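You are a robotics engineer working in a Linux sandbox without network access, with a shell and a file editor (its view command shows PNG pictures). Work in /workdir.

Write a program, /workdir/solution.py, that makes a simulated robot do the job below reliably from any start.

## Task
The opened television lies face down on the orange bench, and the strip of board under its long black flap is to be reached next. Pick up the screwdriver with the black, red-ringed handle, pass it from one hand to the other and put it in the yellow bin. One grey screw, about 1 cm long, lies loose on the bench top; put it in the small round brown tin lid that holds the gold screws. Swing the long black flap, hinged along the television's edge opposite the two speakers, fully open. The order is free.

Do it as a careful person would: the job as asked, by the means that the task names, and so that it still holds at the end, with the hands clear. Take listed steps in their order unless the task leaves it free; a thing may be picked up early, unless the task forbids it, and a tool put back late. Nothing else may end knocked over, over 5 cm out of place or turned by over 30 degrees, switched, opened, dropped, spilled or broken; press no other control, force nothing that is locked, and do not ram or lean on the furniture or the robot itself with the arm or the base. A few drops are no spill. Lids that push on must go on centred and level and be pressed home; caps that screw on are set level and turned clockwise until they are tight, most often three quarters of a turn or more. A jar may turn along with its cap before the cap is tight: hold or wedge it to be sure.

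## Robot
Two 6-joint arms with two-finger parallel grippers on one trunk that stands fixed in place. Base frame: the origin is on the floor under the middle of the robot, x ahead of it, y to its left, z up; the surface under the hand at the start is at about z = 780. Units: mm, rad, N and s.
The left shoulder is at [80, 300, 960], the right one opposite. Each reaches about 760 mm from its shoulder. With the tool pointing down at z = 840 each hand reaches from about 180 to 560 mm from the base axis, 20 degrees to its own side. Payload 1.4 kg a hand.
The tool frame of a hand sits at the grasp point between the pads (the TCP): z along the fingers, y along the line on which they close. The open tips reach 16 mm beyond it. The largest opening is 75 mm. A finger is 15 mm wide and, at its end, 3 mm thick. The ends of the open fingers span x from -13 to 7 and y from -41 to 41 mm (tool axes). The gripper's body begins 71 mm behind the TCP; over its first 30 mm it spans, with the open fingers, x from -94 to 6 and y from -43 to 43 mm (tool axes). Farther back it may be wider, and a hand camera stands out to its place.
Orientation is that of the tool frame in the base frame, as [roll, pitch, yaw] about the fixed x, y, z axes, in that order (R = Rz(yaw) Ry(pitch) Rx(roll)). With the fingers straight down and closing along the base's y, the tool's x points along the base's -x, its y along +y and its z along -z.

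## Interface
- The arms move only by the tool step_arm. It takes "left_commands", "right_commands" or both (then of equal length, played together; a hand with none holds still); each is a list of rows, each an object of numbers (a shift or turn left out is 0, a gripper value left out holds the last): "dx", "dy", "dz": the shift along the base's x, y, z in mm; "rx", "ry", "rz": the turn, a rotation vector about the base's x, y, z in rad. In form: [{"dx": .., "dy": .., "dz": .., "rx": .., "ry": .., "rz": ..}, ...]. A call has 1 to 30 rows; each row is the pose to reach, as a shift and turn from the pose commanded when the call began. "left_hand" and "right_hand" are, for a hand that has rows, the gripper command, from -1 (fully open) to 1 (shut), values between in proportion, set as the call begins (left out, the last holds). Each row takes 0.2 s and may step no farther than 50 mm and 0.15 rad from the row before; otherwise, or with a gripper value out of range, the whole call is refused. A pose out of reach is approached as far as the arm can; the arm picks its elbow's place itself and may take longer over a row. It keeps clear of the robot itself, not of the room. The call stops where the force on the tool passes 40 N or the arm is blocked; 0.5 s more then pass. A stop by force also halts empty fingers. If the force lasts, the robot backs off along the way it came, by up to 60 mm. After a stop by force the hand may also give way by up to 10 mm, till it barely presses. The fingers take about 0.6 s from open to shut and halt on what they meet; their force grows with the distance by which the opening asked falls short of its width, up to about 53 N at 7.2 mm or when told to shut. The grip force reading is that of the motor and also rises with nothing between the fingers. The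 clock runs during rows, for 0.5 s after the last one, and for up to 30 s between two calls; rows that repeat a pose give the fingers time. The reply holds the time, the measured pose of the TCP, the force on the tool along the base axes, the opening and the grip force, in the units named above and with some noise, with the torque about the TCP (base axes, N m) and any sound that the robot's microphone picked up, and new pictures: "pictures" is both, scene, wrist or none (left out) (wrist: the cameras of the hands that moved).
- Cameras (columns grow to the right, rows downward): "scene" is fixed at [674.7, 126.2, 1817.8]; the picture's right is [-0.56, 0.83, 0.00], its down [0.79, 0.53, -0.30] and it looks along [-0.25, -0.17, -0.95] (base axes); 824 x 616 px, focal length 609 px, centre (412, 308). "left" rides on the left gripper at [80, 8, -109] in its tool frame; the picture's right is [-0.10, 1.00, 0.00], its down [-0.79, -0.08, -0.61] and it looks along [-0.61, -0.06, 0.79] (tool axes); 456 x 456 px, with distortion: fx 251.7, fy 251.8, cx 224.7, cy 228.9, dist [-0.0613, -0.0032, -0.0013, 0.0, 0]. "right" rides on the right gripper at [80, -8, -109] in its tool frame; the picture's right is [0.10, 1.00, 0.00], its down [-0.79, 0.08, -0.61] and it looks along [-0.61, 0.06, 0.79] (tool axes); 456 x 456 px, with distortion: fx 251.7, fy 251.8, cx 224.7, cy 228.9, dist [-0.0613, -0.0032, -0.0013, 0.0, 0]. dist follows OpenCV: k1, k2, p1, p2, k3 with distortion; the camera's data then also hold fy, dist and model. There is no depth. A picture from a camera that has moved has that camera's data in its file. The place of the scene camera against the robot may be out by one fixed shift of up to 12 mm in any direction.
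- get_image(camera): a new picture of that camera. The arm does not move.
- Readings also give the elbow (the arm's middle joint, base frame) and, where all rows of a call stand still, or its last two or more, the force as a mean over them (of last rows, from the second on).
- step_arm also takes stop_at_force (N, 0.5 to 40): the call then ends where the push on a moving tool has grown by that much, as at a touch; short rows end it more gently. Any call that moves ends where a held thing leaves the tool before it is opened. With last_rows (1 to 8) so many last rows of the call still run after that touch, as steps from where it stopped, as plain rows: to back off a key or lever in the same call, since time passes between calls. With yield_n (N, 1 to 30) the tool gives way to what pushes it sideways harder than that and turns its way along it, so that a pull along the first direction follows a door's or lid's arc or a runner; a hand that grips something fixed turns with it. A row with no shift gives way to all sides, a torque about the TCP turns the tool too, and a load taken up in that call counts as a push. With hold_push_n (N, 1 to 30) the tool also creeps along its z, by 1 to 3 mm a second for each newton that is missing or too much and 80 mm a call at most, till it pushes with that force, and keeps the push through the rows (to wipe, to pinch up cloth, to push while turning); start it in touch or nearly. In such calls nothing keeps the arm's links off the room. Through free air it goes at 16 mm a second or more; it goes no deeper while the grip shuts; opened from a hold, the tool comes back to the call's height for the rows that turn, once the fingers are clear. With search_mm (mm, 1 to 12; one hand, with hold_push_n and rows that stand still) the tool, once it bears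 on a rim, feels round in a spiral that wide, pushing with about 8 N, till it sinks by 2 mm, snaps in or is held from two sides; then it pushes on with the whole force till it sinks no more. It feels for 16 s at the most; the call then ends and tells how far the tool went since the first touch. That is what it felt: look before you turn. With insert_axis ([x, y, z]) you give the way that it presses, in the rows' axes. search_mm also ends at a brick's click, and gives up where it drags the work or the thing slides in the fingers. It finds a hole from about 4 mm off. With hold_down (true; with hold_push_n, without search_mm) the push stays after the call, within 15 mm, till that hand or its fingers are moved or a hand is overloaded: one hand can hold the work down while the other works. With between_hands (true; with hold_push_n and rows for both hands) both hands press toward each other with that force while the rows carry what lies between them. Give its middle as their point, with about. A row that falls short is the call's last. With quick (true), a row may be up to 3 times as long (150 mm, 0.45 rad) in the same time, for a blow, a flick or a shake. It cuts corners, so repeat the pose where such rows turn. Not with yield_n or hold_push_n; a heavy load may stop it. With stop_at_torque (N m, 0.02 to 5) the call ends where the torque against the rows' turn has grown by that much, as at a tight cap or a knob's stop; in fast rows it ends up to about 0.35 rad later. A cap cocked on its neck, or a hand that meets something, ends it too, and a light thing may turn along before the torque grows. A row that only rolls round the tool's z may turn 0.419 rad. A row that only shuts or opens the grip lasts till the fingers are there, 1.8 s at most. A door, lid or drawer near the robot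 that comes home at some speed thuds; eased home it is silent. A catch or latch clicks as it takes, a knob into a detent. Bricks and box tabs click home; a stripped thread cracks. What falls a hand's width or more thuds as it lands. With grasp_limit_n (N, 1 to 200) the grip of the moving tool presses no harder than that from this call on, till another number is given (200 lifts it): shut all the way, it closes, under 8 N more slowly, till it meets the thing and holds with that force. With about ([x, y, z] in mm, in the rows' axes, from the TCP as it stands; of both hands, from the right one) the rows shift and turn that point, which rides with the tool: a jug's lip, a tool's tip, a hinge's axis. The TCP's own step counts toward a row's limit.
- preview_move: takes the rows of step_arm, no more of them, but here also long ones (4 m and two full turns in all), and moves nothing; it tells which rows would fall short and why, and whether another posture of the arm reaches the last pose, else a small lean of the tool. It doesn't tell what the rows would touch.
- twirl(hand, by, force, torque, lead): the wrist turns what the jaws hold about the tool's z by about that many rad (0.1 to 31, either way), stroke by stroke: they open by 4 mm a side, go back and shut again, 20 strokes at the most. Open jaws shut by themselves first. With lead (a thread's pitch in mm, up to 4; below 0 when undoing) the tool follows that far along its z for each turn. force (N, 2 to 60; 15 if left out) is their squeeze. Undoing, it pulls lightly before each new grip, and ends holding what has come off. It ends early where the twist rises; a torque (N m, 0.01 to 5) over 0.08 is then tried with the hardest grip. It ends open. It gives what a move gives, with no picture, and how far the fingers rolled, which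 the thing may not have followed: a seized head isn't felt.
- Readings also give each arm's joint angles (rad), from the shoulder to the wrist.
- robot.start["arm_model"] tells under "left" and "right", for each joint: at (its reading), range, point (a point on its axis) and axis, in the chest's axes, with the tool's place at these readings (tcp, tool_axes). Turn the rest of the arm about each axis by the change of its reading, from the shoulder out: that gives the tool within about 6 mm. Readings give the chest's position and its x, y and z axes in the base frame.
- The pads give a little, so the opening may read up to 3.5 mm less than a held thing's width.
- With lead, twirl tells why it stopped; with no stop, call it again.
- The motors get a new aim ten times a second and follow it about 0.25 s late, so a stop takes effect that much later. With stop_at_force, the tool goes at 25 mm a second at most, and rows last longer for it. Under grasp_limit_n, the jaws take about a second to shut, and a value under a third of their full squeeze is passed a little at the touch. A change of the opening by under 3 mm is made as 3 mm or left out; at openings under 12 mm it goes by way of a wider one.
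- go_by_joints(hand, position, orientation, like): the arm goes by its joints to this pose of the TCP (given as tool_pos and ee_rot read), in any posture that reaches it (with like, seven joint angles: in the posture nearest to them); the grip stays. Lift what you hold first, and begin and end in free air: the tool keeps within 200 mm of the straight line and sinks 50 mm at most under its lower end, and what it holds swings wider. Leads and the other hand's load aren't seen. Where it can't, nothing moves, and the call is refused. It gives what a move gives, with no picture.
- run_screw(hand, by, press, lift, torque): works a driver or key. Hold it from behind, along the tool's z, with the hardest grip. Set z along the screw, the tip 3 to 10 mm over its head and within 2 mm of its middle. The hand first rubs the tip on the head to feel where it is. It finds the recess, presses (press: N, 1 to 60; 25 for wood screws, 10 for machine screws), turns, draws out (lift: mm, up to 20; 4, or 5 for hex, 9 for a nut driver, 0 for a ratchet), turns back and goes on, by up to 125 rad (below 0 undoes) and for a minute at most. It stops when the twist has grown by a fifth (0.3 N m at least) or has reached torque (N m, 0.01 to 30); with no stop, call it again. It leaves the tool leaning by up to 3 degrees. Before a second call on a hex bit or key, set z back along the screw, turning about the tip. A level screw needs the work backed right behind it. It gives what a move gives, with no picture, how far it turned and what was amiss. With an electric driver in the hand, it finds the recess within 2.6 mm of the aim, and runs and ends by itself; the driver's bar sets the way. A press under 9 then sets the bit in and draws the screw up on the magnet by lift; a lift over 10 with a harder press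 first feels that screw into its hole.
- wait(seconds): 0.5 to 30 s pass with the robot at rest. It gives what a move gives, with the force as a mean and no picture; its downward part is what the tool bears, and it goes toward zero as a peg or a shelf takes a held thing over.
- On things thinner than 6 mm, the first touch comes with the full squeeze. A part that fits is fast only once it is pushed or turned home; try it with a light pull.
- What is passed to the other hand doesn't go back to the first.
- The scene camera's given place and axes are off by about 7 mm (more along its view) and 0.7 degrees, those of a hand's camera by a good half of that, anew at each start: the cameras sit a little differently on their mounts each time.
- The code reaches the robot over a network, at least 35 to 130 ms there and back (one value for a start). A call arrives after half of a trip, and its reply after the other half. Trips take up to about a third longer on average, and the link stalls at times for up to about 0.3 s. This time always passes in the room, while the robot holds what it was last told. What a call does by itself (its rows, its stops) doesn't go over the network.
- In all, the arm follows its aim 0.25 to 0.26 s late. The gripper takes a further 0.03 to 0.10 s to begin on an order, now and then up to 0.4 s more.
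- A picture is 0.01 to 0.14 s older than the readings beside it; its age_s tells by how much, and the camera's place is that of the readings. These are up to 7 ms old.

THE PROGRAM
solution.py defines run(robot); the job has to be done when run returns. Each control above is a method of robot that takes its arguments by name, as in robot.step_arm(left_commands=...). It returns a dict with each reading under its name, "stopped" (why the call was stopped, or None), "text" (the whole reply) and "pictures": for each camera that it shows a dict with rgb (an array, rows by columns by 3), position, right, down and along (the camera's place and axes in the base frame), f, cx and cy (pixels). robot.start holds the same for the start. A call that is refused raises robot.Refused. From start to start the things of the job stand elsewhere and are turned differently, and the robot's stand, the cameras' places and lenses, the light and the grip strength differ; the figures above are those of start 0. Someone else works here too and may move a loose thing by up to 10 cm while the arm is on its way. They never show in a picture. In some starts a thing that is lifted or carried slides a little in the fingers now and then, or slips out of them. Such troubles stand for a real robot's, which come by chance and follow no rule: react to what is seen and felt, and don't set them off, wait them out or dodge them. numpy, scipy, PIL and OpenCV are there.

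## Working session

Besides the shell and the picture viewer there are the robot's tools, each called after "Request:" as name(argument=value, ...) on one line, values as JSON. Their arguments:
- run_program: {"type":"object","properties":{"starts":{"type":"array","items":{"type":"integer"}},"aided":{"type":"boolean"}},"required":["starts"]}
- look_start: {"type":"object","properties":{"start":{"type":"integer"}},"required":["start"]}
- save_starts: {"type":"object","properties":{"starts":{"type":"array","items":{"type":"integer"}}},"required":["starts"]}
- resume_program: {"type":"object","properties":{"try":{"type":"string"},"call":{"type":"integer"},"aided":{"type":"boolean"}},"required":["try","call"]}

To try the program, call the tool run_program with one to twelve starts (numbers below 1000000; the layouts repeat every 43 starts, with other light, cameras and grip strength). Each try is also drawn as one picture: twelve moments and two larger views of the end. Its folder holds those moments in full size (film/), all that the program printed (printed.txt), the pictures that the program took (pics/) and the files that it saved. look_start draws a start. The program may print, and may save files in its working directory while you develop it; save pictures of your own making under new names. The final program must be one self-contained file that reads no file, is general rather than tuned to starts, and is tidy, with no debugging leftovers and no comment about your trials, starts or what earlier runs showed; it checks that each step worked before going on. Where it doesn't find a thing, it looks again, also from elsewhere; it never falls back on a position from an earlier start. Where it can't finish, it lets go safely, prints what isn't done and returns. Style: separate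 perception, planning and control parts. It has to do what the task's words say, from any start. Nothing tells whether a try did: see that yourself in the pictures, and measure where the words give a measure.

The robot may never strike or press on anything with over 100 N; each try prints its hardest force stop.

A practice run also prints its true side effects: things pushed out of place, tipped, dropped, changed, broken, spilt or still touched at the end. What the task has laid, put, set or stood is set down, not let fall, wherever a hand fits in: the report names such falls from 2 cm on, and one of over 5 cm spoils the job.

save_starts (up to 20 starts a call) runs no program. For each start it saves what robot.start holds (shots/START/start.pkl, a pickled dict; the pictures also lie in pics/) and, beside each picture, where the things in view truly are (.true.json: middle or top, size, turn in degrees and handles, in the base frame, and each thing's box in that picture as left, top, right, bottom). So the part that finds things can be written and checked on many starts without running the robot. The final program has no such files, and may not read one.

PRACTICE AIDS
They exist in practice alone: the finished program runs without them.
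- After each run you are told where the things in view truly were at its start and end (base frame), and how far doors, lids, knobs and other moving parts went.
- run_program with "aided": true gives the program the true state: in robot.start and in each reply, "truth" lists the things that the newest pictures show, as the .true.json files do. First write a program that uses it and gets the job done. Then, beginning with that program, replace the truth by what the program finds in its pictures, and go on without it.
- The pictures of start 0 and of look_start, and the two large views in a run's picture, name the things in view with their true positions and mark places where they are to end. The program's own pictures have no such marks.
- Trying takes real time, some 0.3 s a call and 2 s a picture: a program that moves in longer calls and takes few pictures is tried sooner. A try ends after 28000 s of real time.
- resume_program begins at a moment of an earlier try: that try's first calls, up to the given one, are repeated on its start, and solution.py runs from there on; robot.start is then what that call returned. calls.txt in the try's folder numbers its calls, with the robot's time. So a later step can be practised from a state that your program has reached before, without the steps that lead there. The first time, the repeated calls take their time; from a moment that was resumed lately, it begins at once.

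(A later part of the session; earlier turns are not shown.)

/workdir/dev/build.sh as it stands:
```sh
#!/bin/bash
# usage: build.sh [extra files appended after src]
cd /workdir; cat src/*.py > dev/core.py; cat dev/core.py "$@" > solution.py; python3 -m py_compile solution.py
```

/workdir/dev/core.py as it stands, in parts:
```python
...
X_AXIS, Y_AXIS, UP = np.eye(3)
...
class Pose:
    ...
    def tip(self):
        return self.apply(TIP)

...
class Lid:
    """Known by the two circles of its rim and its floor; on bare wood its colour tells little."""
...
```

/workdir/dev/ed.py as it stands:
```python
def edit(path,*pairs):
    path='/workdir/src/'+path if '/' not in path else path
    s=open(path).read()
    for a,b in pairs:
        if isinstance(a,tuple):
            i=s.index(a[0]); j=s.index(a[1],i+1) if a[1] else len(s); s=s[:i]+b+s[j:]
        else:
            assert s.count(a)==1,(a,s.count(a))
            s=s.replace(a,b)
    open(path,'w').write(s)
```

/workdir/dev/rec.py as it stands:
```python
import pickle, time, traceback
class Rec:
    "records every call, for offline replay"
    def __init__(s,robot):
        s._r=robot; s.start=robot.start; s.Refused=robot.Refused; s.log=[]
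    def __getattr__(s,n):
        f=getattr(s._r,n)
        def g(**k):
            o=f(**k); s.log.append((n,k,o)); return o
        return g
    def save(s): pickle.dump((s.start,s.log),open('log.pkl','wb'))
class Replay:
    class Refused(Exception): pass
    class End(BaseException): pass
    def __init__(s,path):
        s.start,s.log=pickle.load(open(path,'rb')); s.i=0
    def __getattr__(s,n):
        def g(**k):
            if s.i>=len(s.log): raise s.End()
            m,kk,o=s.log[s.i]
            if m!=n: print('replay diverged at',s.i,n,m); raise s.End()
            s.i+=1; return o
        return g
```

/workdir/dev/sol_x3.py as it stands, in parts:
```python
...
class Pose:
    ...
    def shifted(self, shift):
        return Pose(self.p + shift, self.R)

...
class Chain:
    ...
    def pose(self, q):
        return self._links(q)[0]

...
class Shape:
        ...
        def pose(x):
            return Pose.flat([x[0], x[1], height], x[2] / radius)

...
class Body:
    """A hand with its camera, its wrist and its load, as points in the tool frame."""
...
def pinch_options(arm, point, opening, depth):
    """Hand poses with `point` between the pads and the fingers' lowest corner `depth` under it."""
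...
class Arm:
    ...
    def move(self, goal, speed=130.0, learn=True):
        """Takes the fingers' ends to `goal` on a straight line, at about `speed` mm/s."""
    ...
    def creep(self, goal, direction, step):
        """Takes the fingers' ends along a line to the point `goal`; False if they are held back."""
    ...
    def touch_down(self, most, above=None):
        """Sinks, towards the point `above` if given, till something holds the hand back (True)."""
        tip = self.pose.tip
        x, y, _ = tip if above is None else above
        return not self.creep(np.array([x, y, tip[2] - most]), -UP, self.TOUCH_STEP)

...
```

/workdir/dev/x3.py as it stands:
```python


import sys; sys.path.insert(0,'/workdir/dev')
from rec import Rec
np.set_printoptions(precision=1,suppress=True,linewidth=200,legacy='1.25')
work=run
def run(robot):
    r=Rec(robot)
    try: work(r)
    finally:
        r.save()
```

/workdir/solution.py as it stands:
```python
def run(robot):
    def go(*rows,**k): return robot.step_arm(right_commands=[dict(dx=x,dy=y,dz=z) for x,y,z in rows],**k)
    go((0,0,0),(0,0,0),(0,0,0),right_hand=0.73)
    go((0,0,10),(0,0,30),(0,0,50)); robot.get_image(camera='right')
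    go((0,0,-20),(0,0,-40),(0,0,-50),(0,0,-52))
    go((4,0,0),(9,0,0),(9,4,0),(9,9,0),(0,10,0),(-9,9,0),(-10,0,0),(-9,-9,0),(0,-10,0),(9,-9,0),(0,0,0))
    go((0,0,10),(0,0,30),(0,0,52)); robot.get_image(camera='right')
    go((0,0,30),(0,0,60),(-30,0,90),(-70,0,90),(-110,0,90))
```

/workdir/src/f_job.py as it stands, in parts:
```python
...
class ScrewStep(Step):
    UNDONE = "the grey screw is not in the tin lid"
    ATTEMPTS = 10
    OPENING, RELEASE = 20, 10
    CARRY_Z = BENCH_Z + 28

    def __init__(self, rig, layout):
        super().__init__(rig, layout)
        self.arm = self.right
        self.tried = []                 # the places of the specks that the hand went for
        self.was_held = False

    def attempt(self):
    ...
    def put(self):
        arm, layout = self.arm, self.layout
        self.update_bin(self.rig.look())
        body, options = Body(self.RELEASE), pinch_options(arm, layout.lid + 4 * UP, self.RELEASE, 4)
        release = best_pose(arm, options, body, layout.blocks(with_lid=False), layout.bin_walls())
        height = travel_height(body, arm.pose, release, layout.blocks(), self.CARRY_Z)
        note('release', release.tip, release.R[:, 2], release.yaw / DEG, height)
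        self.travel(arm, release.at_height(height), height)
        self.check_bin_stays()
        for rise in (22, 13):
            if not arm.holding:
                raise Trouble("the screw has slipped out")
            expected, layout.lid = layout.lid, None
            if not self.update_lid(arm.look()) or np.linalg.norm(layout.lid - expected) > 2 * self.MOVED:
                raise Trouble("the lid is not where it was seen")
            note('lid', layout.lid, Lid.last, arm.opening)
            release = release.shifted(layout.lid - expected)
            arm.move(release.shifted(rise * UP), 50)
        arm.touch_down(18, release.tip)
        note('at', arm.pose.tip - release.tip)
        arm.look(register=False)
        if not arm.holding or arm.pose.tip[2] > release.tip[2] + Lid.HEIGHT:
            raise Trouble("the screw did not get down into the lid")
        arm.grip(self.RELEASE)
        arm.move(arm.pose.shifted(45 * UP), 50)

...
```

Request:
resume_program(try="015_start6", call=71)

```text
start 6: the program ran to its end; ended at 136 s after 8 calls; force stops 0; side effects: none; picture: runs/017_start6/film.png
truly, at the start (base frame, mm): black cross-head screwdriver middle [437.0, 36.0, 807.0], turned -150.0 degrees; salvage bin middle [450.0, -320.0, 817.0], turned 0.0 degrees; tin lid middle [561.0, -331.0, 784.0], turned -14.0 degrees; source board cover middle [638.0, 261.0, 808.0], turned to -0.0 degrees (shut 0.0, open 130.0); speaker lead plug middle [396.0, 285.0, 808.0], turned 170.0 degrees; key lead middle [388.0, 296.0, 802.0]; key lead plug middle [434.0, 289.0, 808.0], turned 169.0 degrees; left speaker lead middle [364.0, 312.0, 806.0]; backlight lead plug middle [455.0, 291.0, 808.0], turned 170.0 degrees; tape over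 the leads middle [445.0, 320.0, 800.0], its own corners [[410.0, 304.0, 799.0], [484.0, 320.0, 799.0], [481.0, 336.0, 799.0], [406.0, 320.0, 799.0]], 100% lying open; board screw middle [387.0, 238.0, 804.0], turned -85.0 degrees; right speaker lead middle [377.0, 232.0, 803.0]; tape on the bracket middle [350.0, 242.0, 801.0], its own corners [[338.0, 281.0, 801.0], [345.0, 201.0, 801.0], [363.0, 203.0, 801.0], [355.0, 283.0, 801.0]], 100% lying open; left speaker middle [327.0, 354.0, 813.0], turned -85.0 degrees; television bezel middle [483.0, 252.0, 789.0], turned -85.0 degrees; key and sensor board middle [319.0, 236.0, 795.0], turned -85.0 degrees
truly, at the end (base frame, mm): black cross-head screwdriver middle [437.0, 36.0, 807.0], turned -150.0 degrees; salvage bin middle [423.0, -383.0, 817.0], turned -1.0 degrees; tin lid middle [562.0, -332.0, 784.0], turned -14.0 degrees; source board cover middle [638.0, 261.0, 808.0], turned to -0.0 degrees (shut 0.0, open 130.0); spare screw middle [548.0, -326.0, 786.0], turned -66.0 degrees; spare screw middle [579.0, -327.0, 786.0], turned 101.0 degrees; left speaker middle [327.0, 354.0, 813.0], turned -85.0 degrees; backlight lead middle [409.0, 417.0, 801.0]; tape on the backlight lead middle [420.0, 450.0, 799.0], its own corners [[388.0, 431.0, 799.0], [456.0, 453.0, 799.0], [451.0, 469.0, 799.0], [383.0, 447.0, 799.0]], 100% lying open; left speaker lead middle [364.0, 312.0, 806.0]; key lead middle [388.0, 296.0, 802.0]; speaker lead plug middle [396.0, 285.0, 808.0], turned 170.0 degrees; tape over the leads middle [445.0, 320.0, 800.0], its own corners [[410.0, 304.0, 799.0], [484.0, 320.0, 799.0], [481.0, 336.0, 799.0], [406.0, 320.0, 799.0]], 100% lying open; key lead plug middle [434.0, 289.0, 808.0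], turned 169.0 degrees; tape on the bracket middle [350.0, 242.0, 801.0], its own corners [[338.0, 281.0, 801.0], [345.0, 201.0, 801.0], [363.0, 203.0, 801.0], [355.0, 283.0, 801.0]], 100% lying open; key and sensor board middle [319.0, 236.0, 795.0], turned -85.0 degrees
truly, parts that move: source board cover turns from 0 (shut) to 130 (open) degrees: -0 at the start, -0 to -0 on the way, -0 at the end
```

```bash
cd /workdir && ls runs/017_start6/pics | tail -8; python3 - <<'E'
import cv2,glob,numpy as np
F=sorted(glob.glob('/workdir/runs/017_start6/pics/*_right.png'))[-2:]
F=sorted(glob.glob('/workdir/runs/015_start6/pics/*_right.png'))[15:17]+F; print(F)
cv2.imwrite('/workdir/v/m.png',np.hstack([cv2.resize(cv2.imread(f)[100:260,140:300],None,fx=2.2,fy=2.2,interpolation=cv2.INTER_CUBIC) for f in F]))
E
```

```text
093_right.json
093_right.png
098_right.json
098_right.png
['/workdir/runs/015_start6/pics/069_right.png', '/workdir/runs/015_start6/pics/078_right.png', '/workdir/runs/017_start6/pics/093_right.png', '/workdir/runs/017_start6/pics/098_right.png']
```

View /workdir/v/m.png

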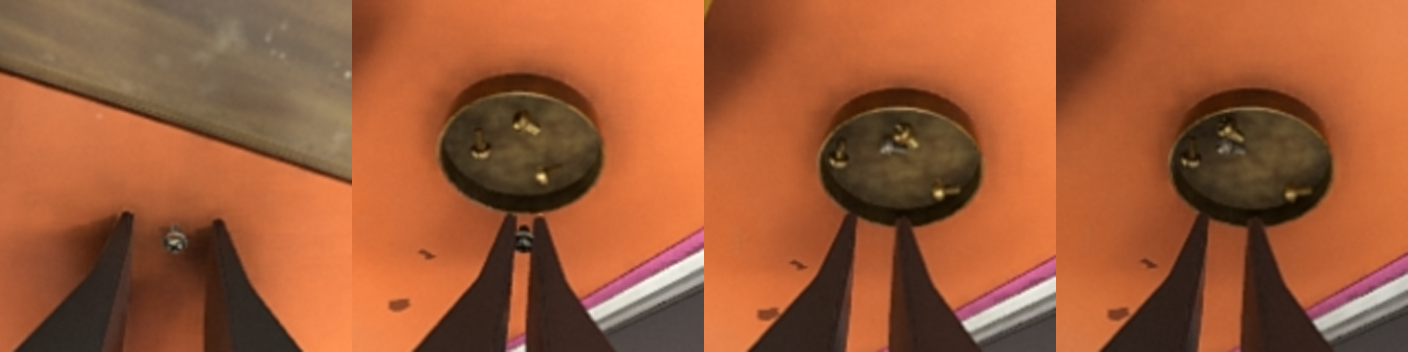

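```bash
cd /workdir && grep -h "^in tool\|^at \|^grey in\|^opening" runs/0{09,14,15}*/printed.txt | cut -c1-100 | paste - - - - ; python3 - <<'E'
import sys; sys.path.insert(0,'dev')
from ed import edit
edit('src/f_job.py',
('OPENING, RELEASE = 20, 10\n','OPENING, RELEASE = 20, 13\n    OVER_GOLD = 8               # the fingers stay this far over the lid\'s floor, clear of its screws\n'),
('''        body, options = Body(self.RELEASE), pinch_options(arm, layout.lid + 4 * UP, self.RELEASE, 4)
''','''        body = Body(self.RELEASE)
        options = pinch_options(arm, layout.lid + (self.OVER_GOLD + 2) * UP, self.RELEASE, 2)
'''),
('for rise in (22, 13):','for rise in (16, 7):'),
('''        arm.touch_down(18, release.tip)
''','''        arm.creep(release.tip, -UP, arm.TOUCH_STEP)
'''),
('''        if not arm.holding or arm.pose.tip[2] > release.tip[2] + Lid.HEIGHT:''','''        if not arm.holding or np.linalg.norm(arm.pose.tip - release.tip) > 7:'''),
('arm.move(arm.pose.shifted(45 * UP), 50)','arm.move(arm.pose.shifted(40 * UP), 50)'))
E
dev/build.sh dev/x3.py
```

```text
in tool [ 0.1 -0.  12.2] lowest 780.1218996466437	opening 4.4	opening 4.4	at [ 531.1 -252.   789. ]
in tool [ 1.6 -0.1 11.9] lowest 780.8963950357713	opening 4.3	at [ 0.6 -0.7  3.1]	grey in lid 0.286
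in tool [ 0.5 -0.3 13.2] lowest 782.172185701047	opening 4.4	at [ 2.1 -0.5  5.8]	grey in lid 0.38
in tool [-1.3  1.  13.1] lowest 780.8244563791347	opening 4.4	at [-0.8  0.5  8.4]	grey in lid 0.253
in tool [ 0.5  0.1 11.9] lowest 780.9028134743617	opening 4.3	at [0.  0.4 4.3]	grey in lid 0.338
in tool [-0.1 -0.4 12.5] lowest 781.4533528181067	opening 4.6	at [ 0.8 -0.2  4.4]	grey in lid 0.303
```

Request:
run_program(starts=[1,9,0,21,7,26])

```text
start 1: the program ran to its end; ended at 308 s after 185 calls; force stops 0; side effects: none; picture: runs/018_start1/film.png
truly, at the start (base frame, mm): black cross-head screwdriver middle [487.0, -14.0, 807.0], turned -150.0 degrees; salvage bin middle [514.0, -390.0, 817.0], turned -22.0 degrees; spare screw middle [426.0, -234.0, 784.0], turned -177.0 degrees; tin lid middle [621.0, -243.0, 784.0], turned 77.0 degrees; source board cover middle [688.0, 211.0, 808.0], turned to -0.0 degrees (shut 0.0, open 130.0); left speaker middle [377.0, 304.0, 813.0], turned -85.0 degrees; left speaker lead middle [414.0, 262.0, 806.0]; key lead middle [438.0, 246.0, 802.0]; speaker lead plug middle [446.0, 235.0, 808.0], turned 170.0 degrees; backlight lead middle [459.0, 367.0, 801.0]; key lead plug middle [484.0, 239.0, 808.0], turned 169.0 degrees; tape over the leads middle [495.0, 270.0, 800.0], its own corners [[460.0, 254.0, 799.0], [534.0, 270.0, 799.0], [531.0, 286.0, 799.0], [456.0, 270.0, 799.0]], 100% lying open; tape on the bracket middle [400.0, 192.0, 801.0], its own corners [[388.0, 231.0, 801.0], [395.0, 151.0, 801.0], [413.0, 153.0, 801.0], [405.0, 233.0, 801.0]], 100% lying open; board screw middle [437.0, 188.0, 804.0], turned -85.0 degrees; backlight lead plug middle [505.0, 241.0, 808.0], turned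 170.0 degrees; right speaker lead middle [427.0, 182.0, 803.0]
truly, at the end (base frame, mm): black cross-head screwdriver middle [523.0, -384.0, 790.0], turned -115.0 degrees; salvage bin middle [513.0, -389.0, 817.0], turned -23.0 degrees; tin lid middle [621.0, -243.0, 784.0], turned 77.0 degrees; source board cover middle [719.0, 214.0, 813.0], turned to 130.0 degrees (shut 0.0, open 130.0); left speaker middle [378.0, 304.0, 813.0], turned -85.0 degrees; tape on the backlight lead middle [470.0, 400.0, 799.0], its own corners [[439.0, 381.0, 799.0], [507.0, 403.0, 799.0], [502.0, 419.0, 799.0], [433.0, 397.0, 799.0]], 100% lying open; backlight lead middle [460.0, 367.0, 801.0]; left speaker lead middle [414.0, 262.0, 806.0]; key lead middle [438.0, 247.0, 802.0]; speaker lead plug middle [447.0, 235.0, 808.0], turned 170.0 degrees; key and sensor board middle [369.0, 186.0, 795.0], turned -85.0 degrees; tape over the leads middle [496.0, 270.0, 800.0], its own corners [[460.0, 254.0, 799.0], [535.0, 270.0, 799.0], [531.0, 286.0, 799.0], [457.0, 270.0, 799.0]], 100% lying open; tape on the bracket middle [401.0, 192.0, 801.0], its own corners [[388.0, 231.0, 801.0], [395.0, 151.0, 801.0], [413.0, 153.0, 801.0], [406.0, 233.0, 801.0]], 100% lying open; key lead plug middle [485.0, 239.0, 808.0], turned 169.0 degrees; right speaker lead middle [427.0, 182.0, 803.0]; backlight lead plug middle [506.0, 241.0, 808.0], turned 169.0 degrees
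truly, parts that move: source board cover turns from 0 (shut) to 130 (open) degrees: -0 at the start, -0 to 130 on the way, 130 at the end
.3] lowest 782.2381793896375
opening 4.4
release [ 632.9 -234.4  792.2] [ 0.5 -0.1 -0.9] 171.50022009815135 808.0
lid [ 632.5 -234.4  781. ] 0.7402845 4.4
lid [ 632.4 -234.4  781. ] 0.7571098 4.4
at [-0.7  0.2  0. ]
grey in lid 0.361
sd [552.9  27.1 809.2] -149.56826103743788 grasp [541.1  19.3 804.9] [ 0.4  0.1 -0.9] -144.93892276655117
  seen [551.5  28.2 810.9] -149.25473373608654 -2.5138930601024647
  seen [551.1  28.2 811.5] -148.69410086345317 -2.9248952386601483
  at [-0.2  0.5  0.2]
  clasp [-14.4  -0.5  18.3] 17.4
  inspect 17.0 [-14.4  -0.   18.3] (array([-12.9,  -1.1,  17.4]), array([ 52.3,   0.4, -23.4]), (array([1, 2, 3]), array([1.2, 0.9, 0.1]), 2.4))
handover [564.3 -13.  844.9] [ 0.4 -0.7 -0.5] [ 0.4  0.7 -0.5] 844.9160013983769
  inspect 17.0 [-12.9  -1.1  17.4] (array([-11.9,  -2.6,  16.5]), array([ 52.1,   1.3, -23.9]), (array([1, 2, 3]), array([0.7, 0.4, 0.2]), 2.9))
  offered [573.8 -11.4 848.5] (array([-0.7, -3.5, -1.7]), array([-57.3,   1.7,   0.5]), (array([0, 1, 2, 3]), array([0.8, 0.6, 0.4, 0.3]), 4.8))
  offered [573.1 -14.9 846.7] (array([-3.2,  1.2,  0.7]), array([-57.3,   1.3,   0.2]), (array([0, 1, 2, 3]), array([0.6, 0.7, 0.7, 0.4]), 3.9))
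  offered [569.9 -13.7 847.4] (array([0.2, 0.7, 0.4]), array([-57.3,   1.7,  -0.3]), (array([0, 1, 2, 3]), array([0.7, 0.5, 1.4, 0.7]), 1.4))
  clasp [-67.8  -1.7  35.3] 14.4
  inspect 14.4 [-67.8  -0.   35.3] (array([-62.9,  -3.2,  31.6]), array([ 52.7,   2.9, -22.4]), (array([0, 1, 2, 3]), array([0.7, 0.3, 1.3, 0.8]), 9.5))
release [ 533.4 -371.3  782.3] [ 0.1  0.4 -0.9] -108.63308701592749 6.4675395548338965
  inspect 14.4 [-62.9  -3.2  31.6] (array([-61.8,  -3.7,  30.7]), array([ 52.5,   2.7, -22.7]), (array([0, 1, 2, 3]), array([1.2, 0.5, 1.8, 0.5]), 1.8))
bin [ 528.8 -382.9  780. ] -111.51204467515518 [ 528.  -383.2  780. ] -111.67058223713519 0.6020430154422071 0.759877622127533
release [ 528.  -381.2  781.4] [ 0.1  0.4 -0.9] -108.98521937280232 9.211095870273956
    held back [0.7 0.9 0.9 0.8 0.8 0.1 0. ]
set down [ 5.1 -1.3  4.9] [ 556.6 -324.4  797.7]
lies [-78.2   8.2   9.4  50.7   2.7   9.7]
flap [711.7 222.1 804. ] [711.6 228.5 804. ] -> [707.1 232.5 804. ] 6.4598444554735766 0.4010023800050822 0.7048609852790833
    held back [ 1.   1.5 -0.1  1.4  0.3 -0.2]
level 2.146824570782769 [-56.2  -0.6  -1.9]
in [-41.1  -2.7   2.6] [-3.  -0.5  1.9]
arc 5/23 18/21 19/21 31/22 45/23 61/24 78/24 89/23 101/23 113/25 127/26 129/24 138/20 142/19 147/18 149/18 149/18
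flap seen 171 0.0
Done.

start 9: the program ran to its end; ended at 289 s after 180 calls; force stops 0; side effects: none; picture: runs/018_start9/film.png
truly, at the start (base frame, mm): black cross-head screwdriver middle [487.0, 86.0, 807.0], turned -150.0 degrees; salvage bin middle [454.0, -296.0, 817.0], turned 0.0 degrees; tin lid middle [582.0, -147.0, 784.0], turned -90.0 degrees; source board cover middle [688.0, 311.0, 808.0], turned to -0.0 degrees (shut 0.0, open 130.0); tape on the bracket middle [400.0, 292.0, 801.0], its own corners [[388.0, 331.0, 801.0], [395.0, 251.0, 801.0], [413.0, 253.0, 801.0], [405.0, 333.0, 801.0]], 100% lying open; right speaker lead middle [427.0, 282.0, 803.0]; board screw middle [437.0, 288.0, 804.0], turned -85.0 degrees; key and sensor board middle [369.0, 286.0, 795.0], turned -85.0 degrees; speaker lead plug middle [446.0, 335.0, 808.0], turned 170.0 degrees; left speaker lead middle [414.0, 362.0, 806.0]; key lead middle [438.0, 346.0, 802.0]; key lead plug middle [484.0, 339.0, 808.0], turned 169.0 degrees; left speaker middle [377.0, 404.0, 813.0], turned -85.0 degrees; board screw middle [445.0, 203.0, 804.0], turned -85.0 degrees; main board middle [511.0, 253.0, 812.0], turned 170.0 degrees; backlight lead plug middle [505.0, 341.0, 808.0], turned 170.0 degrees
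truly, at the end (base frame, mm): black cross-head screwdriver middle [455.0, -290.0, 790.0], turned -93.0 degrees; salvage bin middle [452.0, -296.0, 817.0], turned 0.0 degrees; tin lid middle [582.0, -147.0, 784.0], turned -90.0 degrees; source board cover middle [720.0, 314.0, 813.0], turned to 130.0 degrees (shut 0.0, open 130.0); left speaker middle [379.0, 405.0, 813.0], turned -85.0 degrees; left speaker lead middle [415.0, 363.0, 806.0]; backlight lead middle [461.0, 468.0, 801.0]; key lead middle [439.0, 347.0, 802.0]; tape on the backlight lead middle [471.0, 501.0, 799.0], its own corners [[440.0, 482.0, 799.0], [508.0, 503.0, 799.0], [503.0, 520.0, 799.0], [435.0, 498.0, 799.0]], 100% lying open; key and sensor board middle [370.0, 287.0, 795.0], turned -85.0 degrees; speaker lead plug middle [448.0, 336.0, 808.0], turned 169.0 degrees; tape on the bracket middle [401.0, 293.0, 801.0], its own corners [[389.0, 332.0, 801.0], [396.0, 252.0, 801.0], [414.0, 254.0, 801.0], [407.0, 334.0, 801.0]], 100% lying open; right speaker lead middle [428.0, 283.0, 803.0]; key lead plug middle [485.0, 339.0, 808.0], turned 168.0 degrees; tape over the leads middle [497.0, 371.0, 800.0], its own corners [[461.0, 355.0, 799.0], [536.0, 370.0, 799.0], [533.0, 387.0, 799.0], [458.0, 371.0, 799.0]], 100% lying open; backlight lead plug middle [506.0, 341.0, 808.0], turned 168.0 degrees
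truly, parts that move: source board cover turns from 0 (shut) to 130 (open) degrees: -0 at the start, -0 to 130 on the way, 130 at the end
 0. ]
in tool [ 0.5  0.2 15. ] lowest 781.8627857532687
opening 4.2
release [ 584.9 -141.3  792.3] [ 0.4 -0.  -0.9] 148.17730963416474 808.0
lid [ 586.9 -137.6  781. ] 0.69389856 4.2
lid [ 587.4 -137.6  781. ] 0.7758051 4.2
at [0.7 1.  0.2]
grey in lid 0.314
sd [545.8 128.2 809. ] -149.23221632295656 grasp [534.  121.1 802.7] [ 0.3  0.2 -0.9] -149.23221632295656
  seen [545.2 127.9 810.7] -148.85203719400715 -1.8596366526335306
  seen [545.6 128.2 810. ] -148.77208184098754 -2.87474313081294
  at [ 0.4 -0.8  0.8]
  clasp [-14.9   0.9  15.6] 17.1
  inspect 17.1 [-14.9   0.   15.6] (array([-14.3,  -0.7,  13.8]), array([ 54.3,   1. , -18.3]), (array([1, 2, 3]), array([0.8, 0.6, 0.2]), 3.2))
handover [555.9  82.3 843.9] [ 0.3 -0.8 -0.5] [ 0.4  0.7 -0.5] 843.8565441358404
  inspect 17.1 [-14.3  -0.7  13.8] (array([-11.4,  -2.4,  13.5]), array([ 53.2,   2.1, -21.1]), (array([1, 2, 3]), array([4. , 1.3, 0.3]), 6.2))
  offered [566.   87.1 847.3] (array([-0.4,  0.1, -0.8]), array([-57.2,   3.2,   2.4]), (array([0, 1, 2, 3]), array([2.5, 1.2, 0.8, 0.6]), 2.3))
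  offered [565.6  87.3 846.6] (array([-1.6,  0.5,  1.7]), array([-57.2,   3. ,   0.8]), (array([1, 2, 3]), array([0.3, 0.9, 0.4]), 3.8))
  offered [564.   87.8 848.3] (array([-1.9, -0.1,  0.9]), array([-57.2,   3.1,  -0.1]), (array([1, 2, 3]), array([0.3, 0.6, 0.2]), 3.0))
  clasp [-64.3  -2.6  34.8] 14.4
  inspect 14.4 [-64.3  -0.   34.8] (array([-62.7,  -1.8,  33.1]), array([ 52.9,   1.7, -21.9]), (array([1, 2, 3]), array([0.9, 0.6, 0.5]), 4.4))
release [ 463.4 -289.1  784.4] [-0.   0.4 -0.9] -87.859860526947 9.26354058527351
  inspect 14.4 [-62.7  -1.8  33.1] (array([-60.5,  -2.5,  32.4]), array([ 52.5,   1.9, -23. ]), (array([0, 1, 2, 3]), array([1. , 0.7, 2.6, 0.8]), 3.4))
bin [ 463.2 -289.1  780. ] -89.575440671787 [ 461.8 -289.5  780. ] -89.81528514674261 0.5606229788379186 0.7849576473236084
release [ 461.3 -287.1  783.3] [-0.   0.4 -0.9] -87.91989119621066 9.400355282141543
    held back [0.9 0.3 0.7 0.8 1.5 0.2 0.6 0.  0. ]
set down [ 1.8 -0.2  2.7] [ 463.2 -225.2  795.5]
lies [-66.7   1.2   9.   62.3  -2.1  10.4]
flap [698.2 324.1 804. ] [700.8 327.5 804. ] -> [699.3 330.2 804. ] 6.7592869080827525 0.5285763505111818 0.753472089767456
    held back [1.5 0.2 0.7 1.2 0.3 0. ]
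level 1.901160032968619 [-57.4  -1.1  -2.1]
in [-41.7  -0.8   0.8] [-4.1 -1.5  0.8]
arc 3/23 5/23 12/22 28/22 47/22 58/24 75/24 90/23 101/24 112/26 125/25 128/24 134/20 137/21 144/20 147/20 147/22 148/22
flap seen 180 0.0
Done.

start 0: the program ran to its end; ended at 301 s after 219 calls; force stops 0; side effects: screwdriver is still touched; picture: runs/018_start0/film.png
truly, at the start (base frame, mm): black cross-head screwdriver middle [387.0, 86.0, 807.0], turned -150.0 degrees; salvage bin middle [442.0, -310.0, 817.0], turned 153.0 degrees; spare screw middle [450.0, -56.0, 784.0], turned -144.0 degrees; tin lid middle [368.0, -142.0, 784.0], turned -66.0 degrees; source board cover middle [588.0, 311.0, 808.0], turned to -0.0 degrees (shut 0.0, open 130.0); key lead plug middle [384.0, 339.0, 808.0], turned 169.0 degrees; backlight lead plug middle [405.0, 341.0, 808.0], turned 170.0 degrees; main board middle [411.0, 253.0, 812.0], turned 170.0 degrees; board screw middle [456.0, 305.0, 805.0], turned -85.0 degrees; speaker lead plug middle [346.0, 335.0, 808.0], turned 170.0 degrees; board screw middle [337.0, 288.0, 804.0], turned -85.0 degrees; opened television middle [440.0, 303.0, 801.0], turned -85.0 degrees; television bezel middle [433.0, 302.0, 789.0], turned -85.0 degrees; right speaker lead middle [327.0, 282.0, 803.0]; tape over the leads middle [395.0, 370.0, 800.0], its own corners [[360.0, 354.0, 799.0], [434.0, 370.0, 799.0], [431.0, 386.0, 799.0], [356.0, 370.0, 799.0]], 100% lying open; key lead middle [338.0, 346.0, 802.0]
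truly, at the end (base frame, mm): black cross-head screwdriver middle [282.0, -469.0, 980.0], turned 139.0 degrees; salvage bin middle [442.0, -310.0, 817.0], turned 153.0 degrees; tin lid middle [368.0, -142.0, 784.0], turned -66.0 degrees; source board cover middle [623.0, 315.0, 813.0], turned to 130.0 degrees (shut 0.0, open 130.0); left speaker middle [282.0, 407.0, 813.0], turned -85.0 degrees; backlight lead middle [365.0, 469.0, 801.0]; left speaker lead middle [318.0, 364.0, 806.0]; tape on the backlight lead middle [375.0, 502.0, 799.0], its own corners [[343.0, 484.0, 799.0], [412.0, 505.0, 799.0], [407.0, 521.0, 799.0], [338.0, 500.0, 799.0]], 100% lying open; key lead middle [342.0, 349.0, 802.0]; speaker lead plug middle [351.0, 337.0, 808.0], turned 168.0 degrees; tape over the leads middle [400.0, 372.0, 800.0], its own corners [[364.0, 356.0, 799.0], [439.0, 372.0, 799.0], [436.0, 388.0, 799.0], [361.0, 372.0, 799.0]], 100% lying open; key lead plug middle [389.0, 341.0, 808.0], turned 168.0 degrees; tape on the bracket middle [304.0, 295.0, 801.0], its own corners [[292.0, 334.0, 801.0], [299.0, 254.0, 801.0], [317.0, 256.0, 801.0], [310.0, 336.0, 801.0]], 100% lying open; key and sensor board middle [273.0, 289.0, 795.0], turned -85.0 degrees; backlight lead plug middle [409.0, 343.0, 808.0], turned 168.0 degrees; right speaker lead middle [331.0, 285.0, 803.0]
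truly, parts that move: source board cover turns from 0 (shut) to 130 (open) degrees: -0 at the start, -0 to 130 on the way, 130 at the end
 14.8 [-61.7  -2.9  31.3] (array([-61.4,  -2.9,  31.3]), array([ 52.2,   2.4, -23.6]), (array([1, 2, 3]), array([0.2, 0.4, 0.1]), 0.5))
bin [ 421.1 -331.8  780. ] -118.73401054999408 [ 428. -320.  780.] -118.45434709952106 0.5435510765103856 0.8118694424629211
Trouble: the bin is not where it was seen
  inspect 14.8 [-61.4  -2.9  31.3] (array([-61.2,  -2.9,  31.1]), array([ 52.1,   2.3, -23.6]), (array([1, 2, 3]), array([0.2, 0.3, 0.1]), 0.3))
release [ 421.9 -329.4  781. ] [ 0.2  0.4 -0.9] -116.41010964235116 8.957679843800678
  inspect 14.8 [-61.2  -2.9  31.1] (array([-60.7,  -2. ,  30.8]), array([ 52.1,   1.6, -23.9]), (array([0, 1, 2, 3]), array([1.8, 0.3, 0.8, 0.3]), 1.7))
bin [ 421.1 -331.7  780. ] -118.74322623242267 [ 428.  -319.7  780. ] -118.39390177937833 0.543026112522844 0.802033007144928
Trouble: the bin is not where it was seen
  inspect 14.8 [-60.7  -2.   30.8] (array([-60.3,  -1.8,  30.5]), array([ 52. ,   1.4, -23.9]), (array([0, 1, 2, 3]), array([1.6, 0.7, 0.8, 0.4]), 0.7))
release [ 422.4 -328.4  780.4] [ 0.2  0.4 -0.9] -117.35307188168198 9.506854377316468
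  inspect 14.8 [-60.3  -1.8  30.5] (array([-60. ,  -1.7,  30.1]), array([ 52. ,   1.3, -24. ]), (array([0, 1, 2, 3]), array([1.4, 0.6, 1.3, 0.5]), 0.7))
bin [ 421.  -331.8  780. ] -118.7807099374019 [ 428.1 -319.5  780. ] -118.46478220483269 0.5404723736804983 0.8008615374565125
Trouble: the bin is not where it was seen
  inspect 14.8 [-60.   -1.7  30.1] (array([-59.6,  -1.7,  29.8]), array([ 51.9,   1.2, -24.1]), (array([0, 1, 2, 3]), array([1.3, 0.6, 1.1, 0.5]), 0.6))
release [ 422.9 -327.5  779.9] [ 0.2  0.4 -0.9] -117.50976092075565 9.622449661617956
  inspect 14.8 [-59.6  -1.7  29.8] (array([-59.2,  -1.8,  29.5]), array([ 51.9,   1.3, -24.3]), (array([0, 1, 2, 3]), array([0.9, 0.5, 1. , 0.5]), 0.6))
bin [ 421.  -331.8  780. ] -118.74765639760369 [ 428.  -319.8  780. ] -118.46872622427428 0.5383593641280021 0.7915215492248535
Trouble: the bin is not where it was seen
Trouble: the right hand has no clear way to [402.  89. 796.]
flap [610.9 307.  804. ] [610.  305.8 804. ] -> [602.8 305.  804. ] 4.1742867528351155 0.4167291345110398 0.7638887763023376
    held back [ 0.6  1.1  1.   0.6  1.2 -0.2  0. ]
level -0.020854032301713232 [-55.9  -1.5  -4. ]
in [-41.1  -1.4   2.1] [-3.7 -0.6  1.5]
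arc 6/22 8/22 20/21 34/22 50/22 65/24 80/24 94/24 107/24 120/25 125/22 128/21 133/20 141/18 151/15 152/18 157/18 159/18 159/20
flap seen 183 0.0
Not done: the screwdriver is not in the yellow bin.

start 21: the program ran to its end; ended at 303 s after 185 calls; force stops 0; side effects: none; picture: runs/018_start21/film.png
truly, at the start (base frame, mm): black cross-head screwdriver middle [487.0, 86.0, 807.0], turned -150.0 degrees; salvage bin middle [478.0, -306.0, 817.0], turned 21.0 degrees; spare screw middle [531.0, -48.0, 784.0], turned 35.0 degrees; tin lid middle [613.0, -219.0, 784.0], turned 95.0 degrees; source board cover middle [688.0, 311.0, 808.0], turned to -0.0 degrees (shut 0.0, open 130.0); tape on the bracket middle [400.0, 292.0, 801.0], its own corners [[388.0, 331.0, 801.0], [395.0, 251.0, 801.0], [413.0, 253.0, 801.0], [405.0, 333.0, 801.0]], 100% lying open; right speaker lead middle [427.0, 282.0, 803.0]; board screw middle [437.0, 288.0, 804.0], turned -85.0 degrees; speaker lead plug middle [446.0, 335.0, 808.0], turned 170.0 degrees; key and sensor board middle [369.0, 286.0, 795.0], turned -85.0 degrees; left speaker lead middle [414.0, 362.0, 806.0]; key lead middle [438.0, 346.0, 802.0]; key lead plug middle [484.0, 339.0, 808.0], turned 169.0 degrees; left speaker middle [377.0, 404.0, 813.0], turned -85.0 degrees; board screw middle [445.0, 203.0, 804.0], turned -85.0 degrees; backlight lead plug middle [505.0, 341.0, 808.0], turned 170.0 degrees
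truly, at the end (base frame, mm): black cross-head screwdriver middle [480.0, -315.0, 790.0], turned 108.0 degrees; salvage bin middle [477.0, -306.0, 817.0], turned 21.0 degrees; tin lid middle [613.0, -219.0, 784.0], turned 95.0 degrees; source board cover middle [723.0, 315.0, 813.0], turned to 130.0 degrees (shut 0.0, open 130.0); backlight lead middle [464.0, 469.0, 801.0]; key lead middle [442.0, 349.0, 802.0]; key and sensor board middle [373.0, 288.0, 795.0], turned -85.0 degrees; speaker lead plug middle [451.0, 337.0, 808.0], turned 168.0 degrees; tape on the bracket middle [404.0, 295.0, 801.0], its own corners [[392.0, 334.0, 801.0], [399.0, 254.0, 801.0], [417.0, 255.0, 801.0], [410.0, 335.0, 801.0]], 100% lying open; right speaker lead middle [431.0, 285.0, 803.0]; key lead plug middle [488.0, 341.0, 808.0], turned 168.0 degrees; tape over the leads middle [500.0, 372.0, 800.0], its own corners [[464.0, 356.0, 799.0], [539.0, 371.0, 799.0], [536.0, 388.0, 799.0], [461.0, 372.0, 799.0]], 100% lying open; backlight lead plug middle [509.0, 343.0, 808.0], turned 168.0 degrees; television bezel middle [537.0, 304.0, 789.0], turned -85.0 degrees; main board middle [515.0, 255.0, 812.0], turned 168.0 degrees; opened television middle [544.0, 305.0, 801.0], turned -85.0 degrees
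truly, parts that move: source board cover turns from 0 (shut) to 130 (open) degrees: -0 at the start, -0 to 130 on the way, 130 at the end
1401793609044
opening 4.3
release [ 601.9 -224.   792.3] [ 0.4  0.1 -0.9] -138.38141922042757 808.0
lid [ 601.1 -225.1  781. ] 0.6282496 4.0
lid [ 599.4 -224.4  781. ] 0.55791646 4.3
at [ 0.5 -0.8  0.4]
grey in lid 0.293
sd [540.2 113.1 808.8] -151.33973740812428 grasp [527.6 105.7 803.4] [ 0.3  0.1 -1. ] -150.00193442378256
  seen [540.  113.1 809.2] -150.95448334412418 -1.1209749831530573
  seen [539.9 113.4 809.3] -150.93837126271694 -2.090575937603289
  at [ 0.6  0.2 -0.4]
  clasp [-15.    0.1  14. ] 17.2
  inspect 17.2 [-15.   0.  14.] (array([-14.3,  -1. ,  14.1]), array([ 55.4,   1.1, -14.5]), (array([1, 2, 3]), array([1. , 0.4, 0.2]), 2.1))
handover [548.2  75.4 844.3] [ 0.3 -0.8 -0.6] [ 0.4  0.7 -0.5] 844.2668683973347
  inspect 17.2 [-14.3  -1.   14.1] (array([-14.2,  -2. ,  13.7]), array([ 55.4,   1.5, -14.6]), (array([1, 2, 3]), array([1. , 0.7, 0.1]), 1.4))
  offered [562.   81.5 846.6] (array([-3.4, -1.8, -2.2]), array([-57.3,   1.8,   1.3]), (array([0, 1, 2, 3]), array([1.2, 1. , 0.4, 0.4]), 6.5))
  offered [558.6  79.7 844.3] (array([-2.2,  0.5,  1.9]), array([-57.3,   1.5,   0.4]), (array([0, 1, 2, 3]), array([0.3, 0.1, 0.6, 0.4]), 3.8))
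  offered [556.4  80.1 846.3] (array([-3.2, -0.4,  0.8]), array([-57.3,   1.3,   0. ]), (array([0, 1, 2, 3]), array([0.4, 0.1, 1. , 0.4]), 3.7))
  clasp [-64.5  -0.8  36.4] 14.5
  inspect 14.5 [-64.5  -0.   36.4] (array([-65.1,   0. ,  35.7]), array([ 52.6,   0.1, -22.8]), (array([0, 1, 2, 3]), array([2.2, 1.3, 1.9, 0.9]), 1.5))
release [ 463.5 -305.4  784.7] [ 0.1 -0.4 -0.9] 108.85986630168448 10.322820481333567
  inspect 14.5 [-65.1   0.   35.7] (array([-63.9,  -0.8,  35.2]), array([ 52.1,   0.3, -23.9]), (array([0, 1, 2, 3]), array([0.4, 0.2, 0.8, 0.4]), 2.6))
bin [ 464.5 -308.3  780. ] -71.19479326911615 [ 467.4 -308.3  780. ] -71.54867306578808 0.434251468256309 0.7750397324562073
release [ 467.3 -306.7  783.2] [ 0.1 -0.4 -0.9] 108.76725094228249 9.997125374974853
    held back [1.1 1.  0.9 0.5 0.4 0.7 0.1 0.1]
set down [1.7 0.  2.3] [ 489.2 -369.5  795.1]
lies [ 78.6  -1.6   9.3 -50.4   0.3   9.8]
flap [700.8 308.4 804. ] [703.  308.3 804. ] -> [700.8 308.6 804. ] 4.795958129372673 0.3879992807951678 0.7395832538604736
    held back [ 3.2 -0.2  0.1]
level 4.372462720307681 [-57.2  -1.4   0.4]
in [-41.9   0.3   3.2] [-5.3 -1.5  0.6]
arc 3/22 5/23 15/22 27/22 37/22 58/25 77/26 85/23 96/24 112/25 123/25 128/21 132/21 136/21 142/20 149/18 155/18 158/19 161/20 164/20 165/20 167/20
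flap seen 183 0.0
Done.

start 7: the program ran to its end; ended at 295 s after 188 calls; force stops 0; side effects: none; picture: runs/018_start7/film.png
truly, at the start (base frame, mm): black cross-head screwdriver middle [437.0, 36.0, 807.0], turned -150.0 degrees; salvage bin middle [484.0, -406.0, 817.0], turned 47.0 degrees; spare screw middle [425.0, -215.0, 784.0], turned 38.0 degrees; tin lid middle [504.0, -230.0, 784.0], turned 176.0 degrees; source board cover middle [638.0, 261.0, 808.0], turned to -0.0 degrees (shut 0.0, open 130.0); speaker lead plug middle [396.0, 285.0, 808.0], turned 170.0 degrees; key lead middle [388.0, 296.0, 802.0]; key lead plug middle [434.0, 289.0, 808.0], turned 169.0 degrees; left speaker lead middle [364.0, 312.0, 806.0]; backlight lead plug middle [455.0, 291.0, 808.0], turned 170.0 degrees; tape over the leads middle [445.0, 320.0, 800.0], its own corners [[410.0, 304.0, 799.0], [484.0, 320.0, 799.0], [481.0, 336.0, 799.0], [406.0, 320.0, 799.0]], 100% lying open; board screw middle [387.0, 238.0, 804.0], turned -85.0 degrees; right speaker lead middle [377.0, 232.0, 803.0]; tape on the bracket middle [350.0, 242.0, 801.0], its own corners [[338.0, 281.0, 801.0], [345.0, 201.0, 801.0], [363.0, 203.0, 801.0], [355.0, 283.0, 801.0]], 100% lying open; left speaker middle [327.0, 354.0, 813.0], turned -85.0 degrees; television bezel middle [483.0, 252.0, 789.0], turned -85.0 degrees
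truly, at the end (base frame, mm): black cross-head screwdriver middle [491.0, -411.0, 790.0], turned 135.0 degrees; salvage bin middle [483.0, -409.0, 817.0], turned 47.0 degrees; spare screw middle [501.0, -230.0, 788.0], turned 33.0 degrees; tin lid middle [504.0, -230.0, 784.0], turned 176.0 degrees; source board cover middle [670.0, 264.0, 813.0], turned to 130.0 degrees (shut 0.0, open 130.0); left speaker middle [329.0, 355.0, 813.0], turned -85.0 degrees; backlight lead middle [411.0, 417.0, 801.0]; tape on the backlight lead middle [422.0, 451.0, 799.0], its own corners [[390.0, 432.0, 799.0], [458.0, 453.0, 799.0], [453.0, 470.0, 799.0], [385.0, 448.0, 799.0]], 100% lying open; left speaker lead middle [365.0, 313.0, 806.0]; key lead middle [389.0, 297.0, 802.0]; speaker lead plug middle [398.0, 286.0, 808.0], turned 169.0 degrees; tape over the leads middle [447.0, 321.0, 800.0], its own corners [[411.0, 304.0, 799.0], [486.0, 320.0, 799.0], [483.0, 337.0, 799.0], [408.0, 321.0, 799.0]], 100% lying open; key lead plug middle [435.0, 289.0, 808.0], turned 168.0 degrees; tape on the bracket middle [351.0, 243.0, 801.0], its own corners [[339.0, 282.0, 801.0], [346.0, 202.0, 801.0], [364.0, 204.0, 801.0], [357.0, 284.0, 801.0]], 100% lying open; key and sensor board middle [320.0, 237.0, 795.0], turned -85.0 degrees; right speaker lead middle [378.0, 233.0, 803.0]
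truly, parts that move: source board cover turns from 0 (shut) to 130 (open) degrees: -0 at the start, -0 to 130 on the way, 130 at the end
. ]
in tool [ 0.4 -0.1 12.3] lowest 781.3237892001836
opening 4.2
release [ 502.6 -218.8  790.1] [ 0.2  0.  -1. ] -169.5954840352013 808.0
lid [ 500.6 -218.8  781. ] 0.6728966 4.2
lid [ 500.6 -218.2  781. ] 0.65214336 4.2
at [0.1 0.3 0.3]
grey in lid 0.294
sd [486.1  81.5 808.8] -149.01149391194778 grasp [473.3  74.4 803.4] [ 0.2  0.2 -1. ] -150.34929689628953
  seen [485.6  81.2 810.6] -148.53477927724123 -1.704405842684419
  seen [485.8  81.7 810.4] -148.35614758279982 -2.536399817162805
  at [-0.3  0.4 -0.5]
  clasp [-15.7  -0.4  13.9] 17.3
  inspect 17.3 [-15.7  -0.   13.9] (array([-16.1,   0.1,  13.2]), array([ 55.8,   0.8, -12.9]), (array([1, 2, 3]), array([0.2, 0.3, 0.3]), 2.2))
handover [501.4  36.  844.6] [ 0.2 -0.8 -0.6] [ 0.4  0.7 -0.5] 844.5945641541683
  inspect 17.3 [-16.1   0.1  13.2] (array([-15.2,  -2.3,  12.6]), array([ 55.6,   2.2, -13.8]), (array([1, 2, 3]), array([1.9, 0.6, 0.1]), 4.1))
  offered [514.3  41.8 848.9] (array([-3.7, -1.2, -0.2]), array([-57.2,   3.9,   1.4]), (array([0, 1, 2, 3]), array([1.5, 1. , 0.5, 0.4]), 6.7))
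  offered [510.6  40.6 848.7] (array([-2.2,  0.2,  1.7]), array([-57.1,   4. ,   1. ]), (array([0, 1, 2, 3]), array([0.5, 0.3, 0.9, 0.5]), 3.1))
  offered [508.4  40.8 850.4] (array([-2.1, -0.2,  1.8]), array([-57.2,   3.9,  -0.3]), (array([1, 2, 3]), array([0.3, 0.7, 0.3]), 3.9))
  clasp [-65.   -3.7  33.3] 14.4
  inspect 14.4 [-65.   -0.   33.3] (array([-62.6,  -3.3,  32.6]), array([ 52.8,   3. , -21.9]), (array([0, 1, 2, 3]), array([0.6, 0.5, 1.1, 0.8]), 6.8))
release [ 484.  -395.5  783.8] [ 0.3 -0.2 -0.9] 141.46927583108092 8.506228461443825
  inspect 14.4 [-62.6  -3.3  32.6] (array([-64.7,  -3.3,  31.7]), array([ 53.6,   2.7, -20.2]), (array([1, 2, 3]), array([1.6, 2.6, 0.9]), 4.0))
bin [ 483.9 -395.3  780. ] -41.48982495648715 [ 484.6 -395.3  780. ] -42.13383477550712 0.5262509521506601 0.775848925113678
release [ 483.4 -394.1  784.3] [ 0.3 -0.2 -0.9] 140.57475533587981 9.37605326053413
    held back [1.6 0.6 0.6 0.5 0.5 0.7 0.9 0.6 0.1 0. ]
set down [ 0.9 -0.2  0.1] [ 533.1 -438.8  793.8]
lies [ 76.    0.6   9.3 -53.    2.7   9.9]
flap [645.  278.6 804. ] [642.8 282.1 804. ] -> [639.1 283.9 804. ] 6.576507981042094 0.4178011743536949 0.7534722089767456
    held back [1.1 1.  0.8 1.4 0.2 0.1]
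level 1.2353270113193275 [-58.   -0.3  -2.8]
in [-41.5  -0.6   2. ] [-3.3 -0.9  0.5]
arc 3/23 8/23 21/22 39/22 51/22 67/23 77/24 92/24 106/24 119/26 132/25 140/21 145/21 148/20 150/20 148/24
flap seen 180 0.0
Done.

start 26: the program ran to its end; ended at 288 s after 182 calls; force stops 0; side effects: none; picture: runs/018_start26/film.png
truly, at the start (base frame, mm): black cross-head screwdriver middle [387.0, 36.0, 807.0], turned -150.0 degrees; salvage bin middle [374.0, -426.0, 817.0], turned -9.0 degrees; spare screw middle [435.0, -108.0, 784.0], turned -148.0 degrees; tin lid middle [463.0, -282.0, 784.0], turned 120.0 degrees; source board cover middle [588.0, 261.0, 808.0], turned to -0.0 degrees (shut 0.0, open 130.0); backlight lead plug middle [405.0, 291.0, 808.0], turned 170.0 degrees; key lead plug middle [384.0, 289.0, 808.0], turned 169.0 degrees; tape over the leads middle [395.0, 320.0, 800.0], its own corners [[360.0, 304.0, 799.0], [434.0, 320.0, 799.0], [431.0, 336.0, 799.0], [356.0, 320.0, 799.0]], 100% lying open; speaker lead plug middle [346.0, 285.0, 808.0], turned 170.0 degrees; key lead middle [338.0, 296.0, 802.0]; board screw middle [456.0, 255.0, 805.0], turned -85.0 degrees; opened television middle [440.0, 253.0, 801.0], turned -85.0 degrees; left speaker lead middle [314.0, 312.0, 806.0]; television bezel middle [433.0, 252.0, 789.0], turned -85.0 degrees; spare screw middle [454.0, -275.0, 786.0], turned -105.0 degrees; spare screw middle [461.0, -294.0, 786.0], turned -165.0 degrees
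truly, at the end (base frame, mm): black cross-head screwdriver middle [368.0, -436.0, 790.0], turned 77.0 degrees; salvage bin middle [374.0, -426.0, 817.0], turned -9.0 degrees; tin lid middle [463.0, -282.0, 784.0], turned 121.0 degrees; source board cover middle [621.0, 264.0, 813.0], turned to 130.0 degrees (shut 0.0, open 130.0); left speaker middle [280.0, 356.0, 813.0], turned -85.0 degrees; backlight lead middle [363.0, 418.0, 801.0]; tape on the backlight lead middle [373.0, 452.0, 799.0], its own corners [[342.0, 433.0, 799.0], [410.0, 454.0, 799.0], [405.0, 470.0, 799.0], [337.0, 449.0, 799.0]], 100% lying open; left speaker lead middle [316.0, 314.0, 806.0]; key lead middle [340.0, 298.0, 802.0]; speaker lead plug middle [349.0, 286.0, 808.0], turned 169.0 degrees; tape over the leads middle [398.0, 322.0, 800.0], its own corners [[363.0, 305.0, 799.0], [437.0, 321.0, 799.0], [434.0, 338.0, 799.0], [359.0, 322.0, 799.0]], 100% lying open; key lead plug middle [387.0, 290.0, 808.0], turned 168.0 degrees; backlight lead plug middle [408.0, 292.0, 808.0], turned 168.0 degrees; tape on the bracket middle [303.0, 244.0, 801.0], its own corners [[290.0, 283.0, 801.0], [297.0, 203.0, 801.0], [315.0, 205.0, 801.0], [308.0, 285.0, 801.0]], 100% lying open; key and sensor board middle [271.0, 238.0, 795.0], turned -85.0 degrees; right speaker lead middle [329.0, 234.0, 803.0]
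truly, parts that move: source board cover turns from 0 (shut) to 130 (open) degrees: -0 at the start, -0 to 130 on the way, 130 at the end
0.9 0.  0. ]
in tool [ 1.   0.2 11.9] lowest 780.8262579210137
opening 4.6
release [ 463.6 -282.6  789. ] [ 0.  0. -1.] -177.5181450195793 808.0
lid [ 462.4 -283.1  781. ] 0.6569148 4.3
lid [ 462.4 -283.9  781. ] 0.6510503 4.3
at [-0.  -0.1 -0.9]
grey in lid 0.283
sd [446.5  67.7 808.8] -150.266302639169 grasp [433.2  60.7 803.3] [ 0.1  0.2 -1. ] -151.14674965496698
  seen [446.5  68.1 808.6] -149.6798927120939 -1.167170476027984
  seen [446.3  68.3 808.3] -149.75666814534168 -2.33928698738126
  at [ 0.2 -0.3  0.2]
  clasp [-15.7   0.2  13.4] 17.4
  inspect 17.4 [-15.7   0.   13.4] (array([-16.6,  -0.1,  12. ]), array([56.7,  0. , -8.2]), (array([1, 2, 3]), array([0.2, 0.2, 0.1]), 3.0))
handover [460.6  25.2 844.3] [ 0.1 -0.8 -0.6] [ 0.4  0.7 -0.5] 844.2530806831126
  inspect 17.4 [-16.6  -0.1  12. ] (array([-16.5,  -1.7,  11.1]), array([56.8,  0.6, -7.8]), (array([1, 2, 3]), array([0.9, 0.4, 0. ]), 2.4))
  offered [476.5  31.1 846.7] (array([-5.5, -0.9,  1.3]), array([-57.3,   1.8,   0.7]), (array([0, 1, 2, 3]), array([0.2, 0.2, 0.2, 0.3]), 8.0))
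  offered [471.   30.2 847.9] (array([-2.6,  0.7,  1. ]), array([-57.3,   2.3,   0.2]), (array([1, 2, 3]), array([0.1, 0.3, 0.2]), 3.5))
  offered [468.4  30.9 848.9] (array([-2.4, -0. ,  0.9]), array([-57.2,   2.5,  -0.8]), (array([1, 2, 3]), array([0.3, 0.7, 0.3]), 3.5))
  clasp [-65.   -3.1  34.2] 14.5
  inspect 14.5 [-65.   -0.   34.2] (array([-64.5,  -0.3,  34.4]), array([ 52.7,   0.3, -22.5]), (array([0, 1, 2, 3]), array([1.9, 1.5, 2. , 1.3]), 1.2))
release [ 373.9 -423.2  784. ] [-0.1 -0.4 -0.9] 80.88058617905922 10.12376993668426
  inspect 14.5 [-64.5  -0.3  34.4] (array([-64.3,  -0.4,  33.2]), array([ 52.7,   0.5, -22.5]), (array([1, 2, 3]), array([0.7, 1. , 0.2]), 1.4))
bin [ 373.5 -425.2  780. ] -99.42668000226493 [ 373.1 -428.3  780. ] -99.46697851024776 0.4463653234379713 0.8167374730110168
release [ 373.1 -427.   783.1] [-0.1 -0.4 -0.9] 81.06317211760218 9.655386679268192
    held back [1.3 0.7 0.9 0.6 1.1 1.3 0.1 0. ]
set down [ 0.6 -0.1  2. ] [ 363.1 -492.   794.3]
lies [ 78.6  -7.4   9.3 -50.2  -0.3   9.9]
flap [612.4 262.  804. ] [610.5 263.8 804. ] -> [604.  263.5 804. ] 5.186681689146481 0.3944616238930334 0.7465276122093201
    held back [0.1 1.7 0.1 1.1 1.8 0.3 0.1]
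level -0.6559882504718644 [-58.1  -1.7  -4.7]
in [-39.5  -0.8   3.8] [-4.  -0.4  2.3]
arc 3/22 5/23 12/22 25/21 41/22 52/22 71/25 85/26 97/24 109/24 125/26 128/24 132/23 139/20 144/20 149/20 151/21 152/23
flap seen 183 0.0
Done.
```

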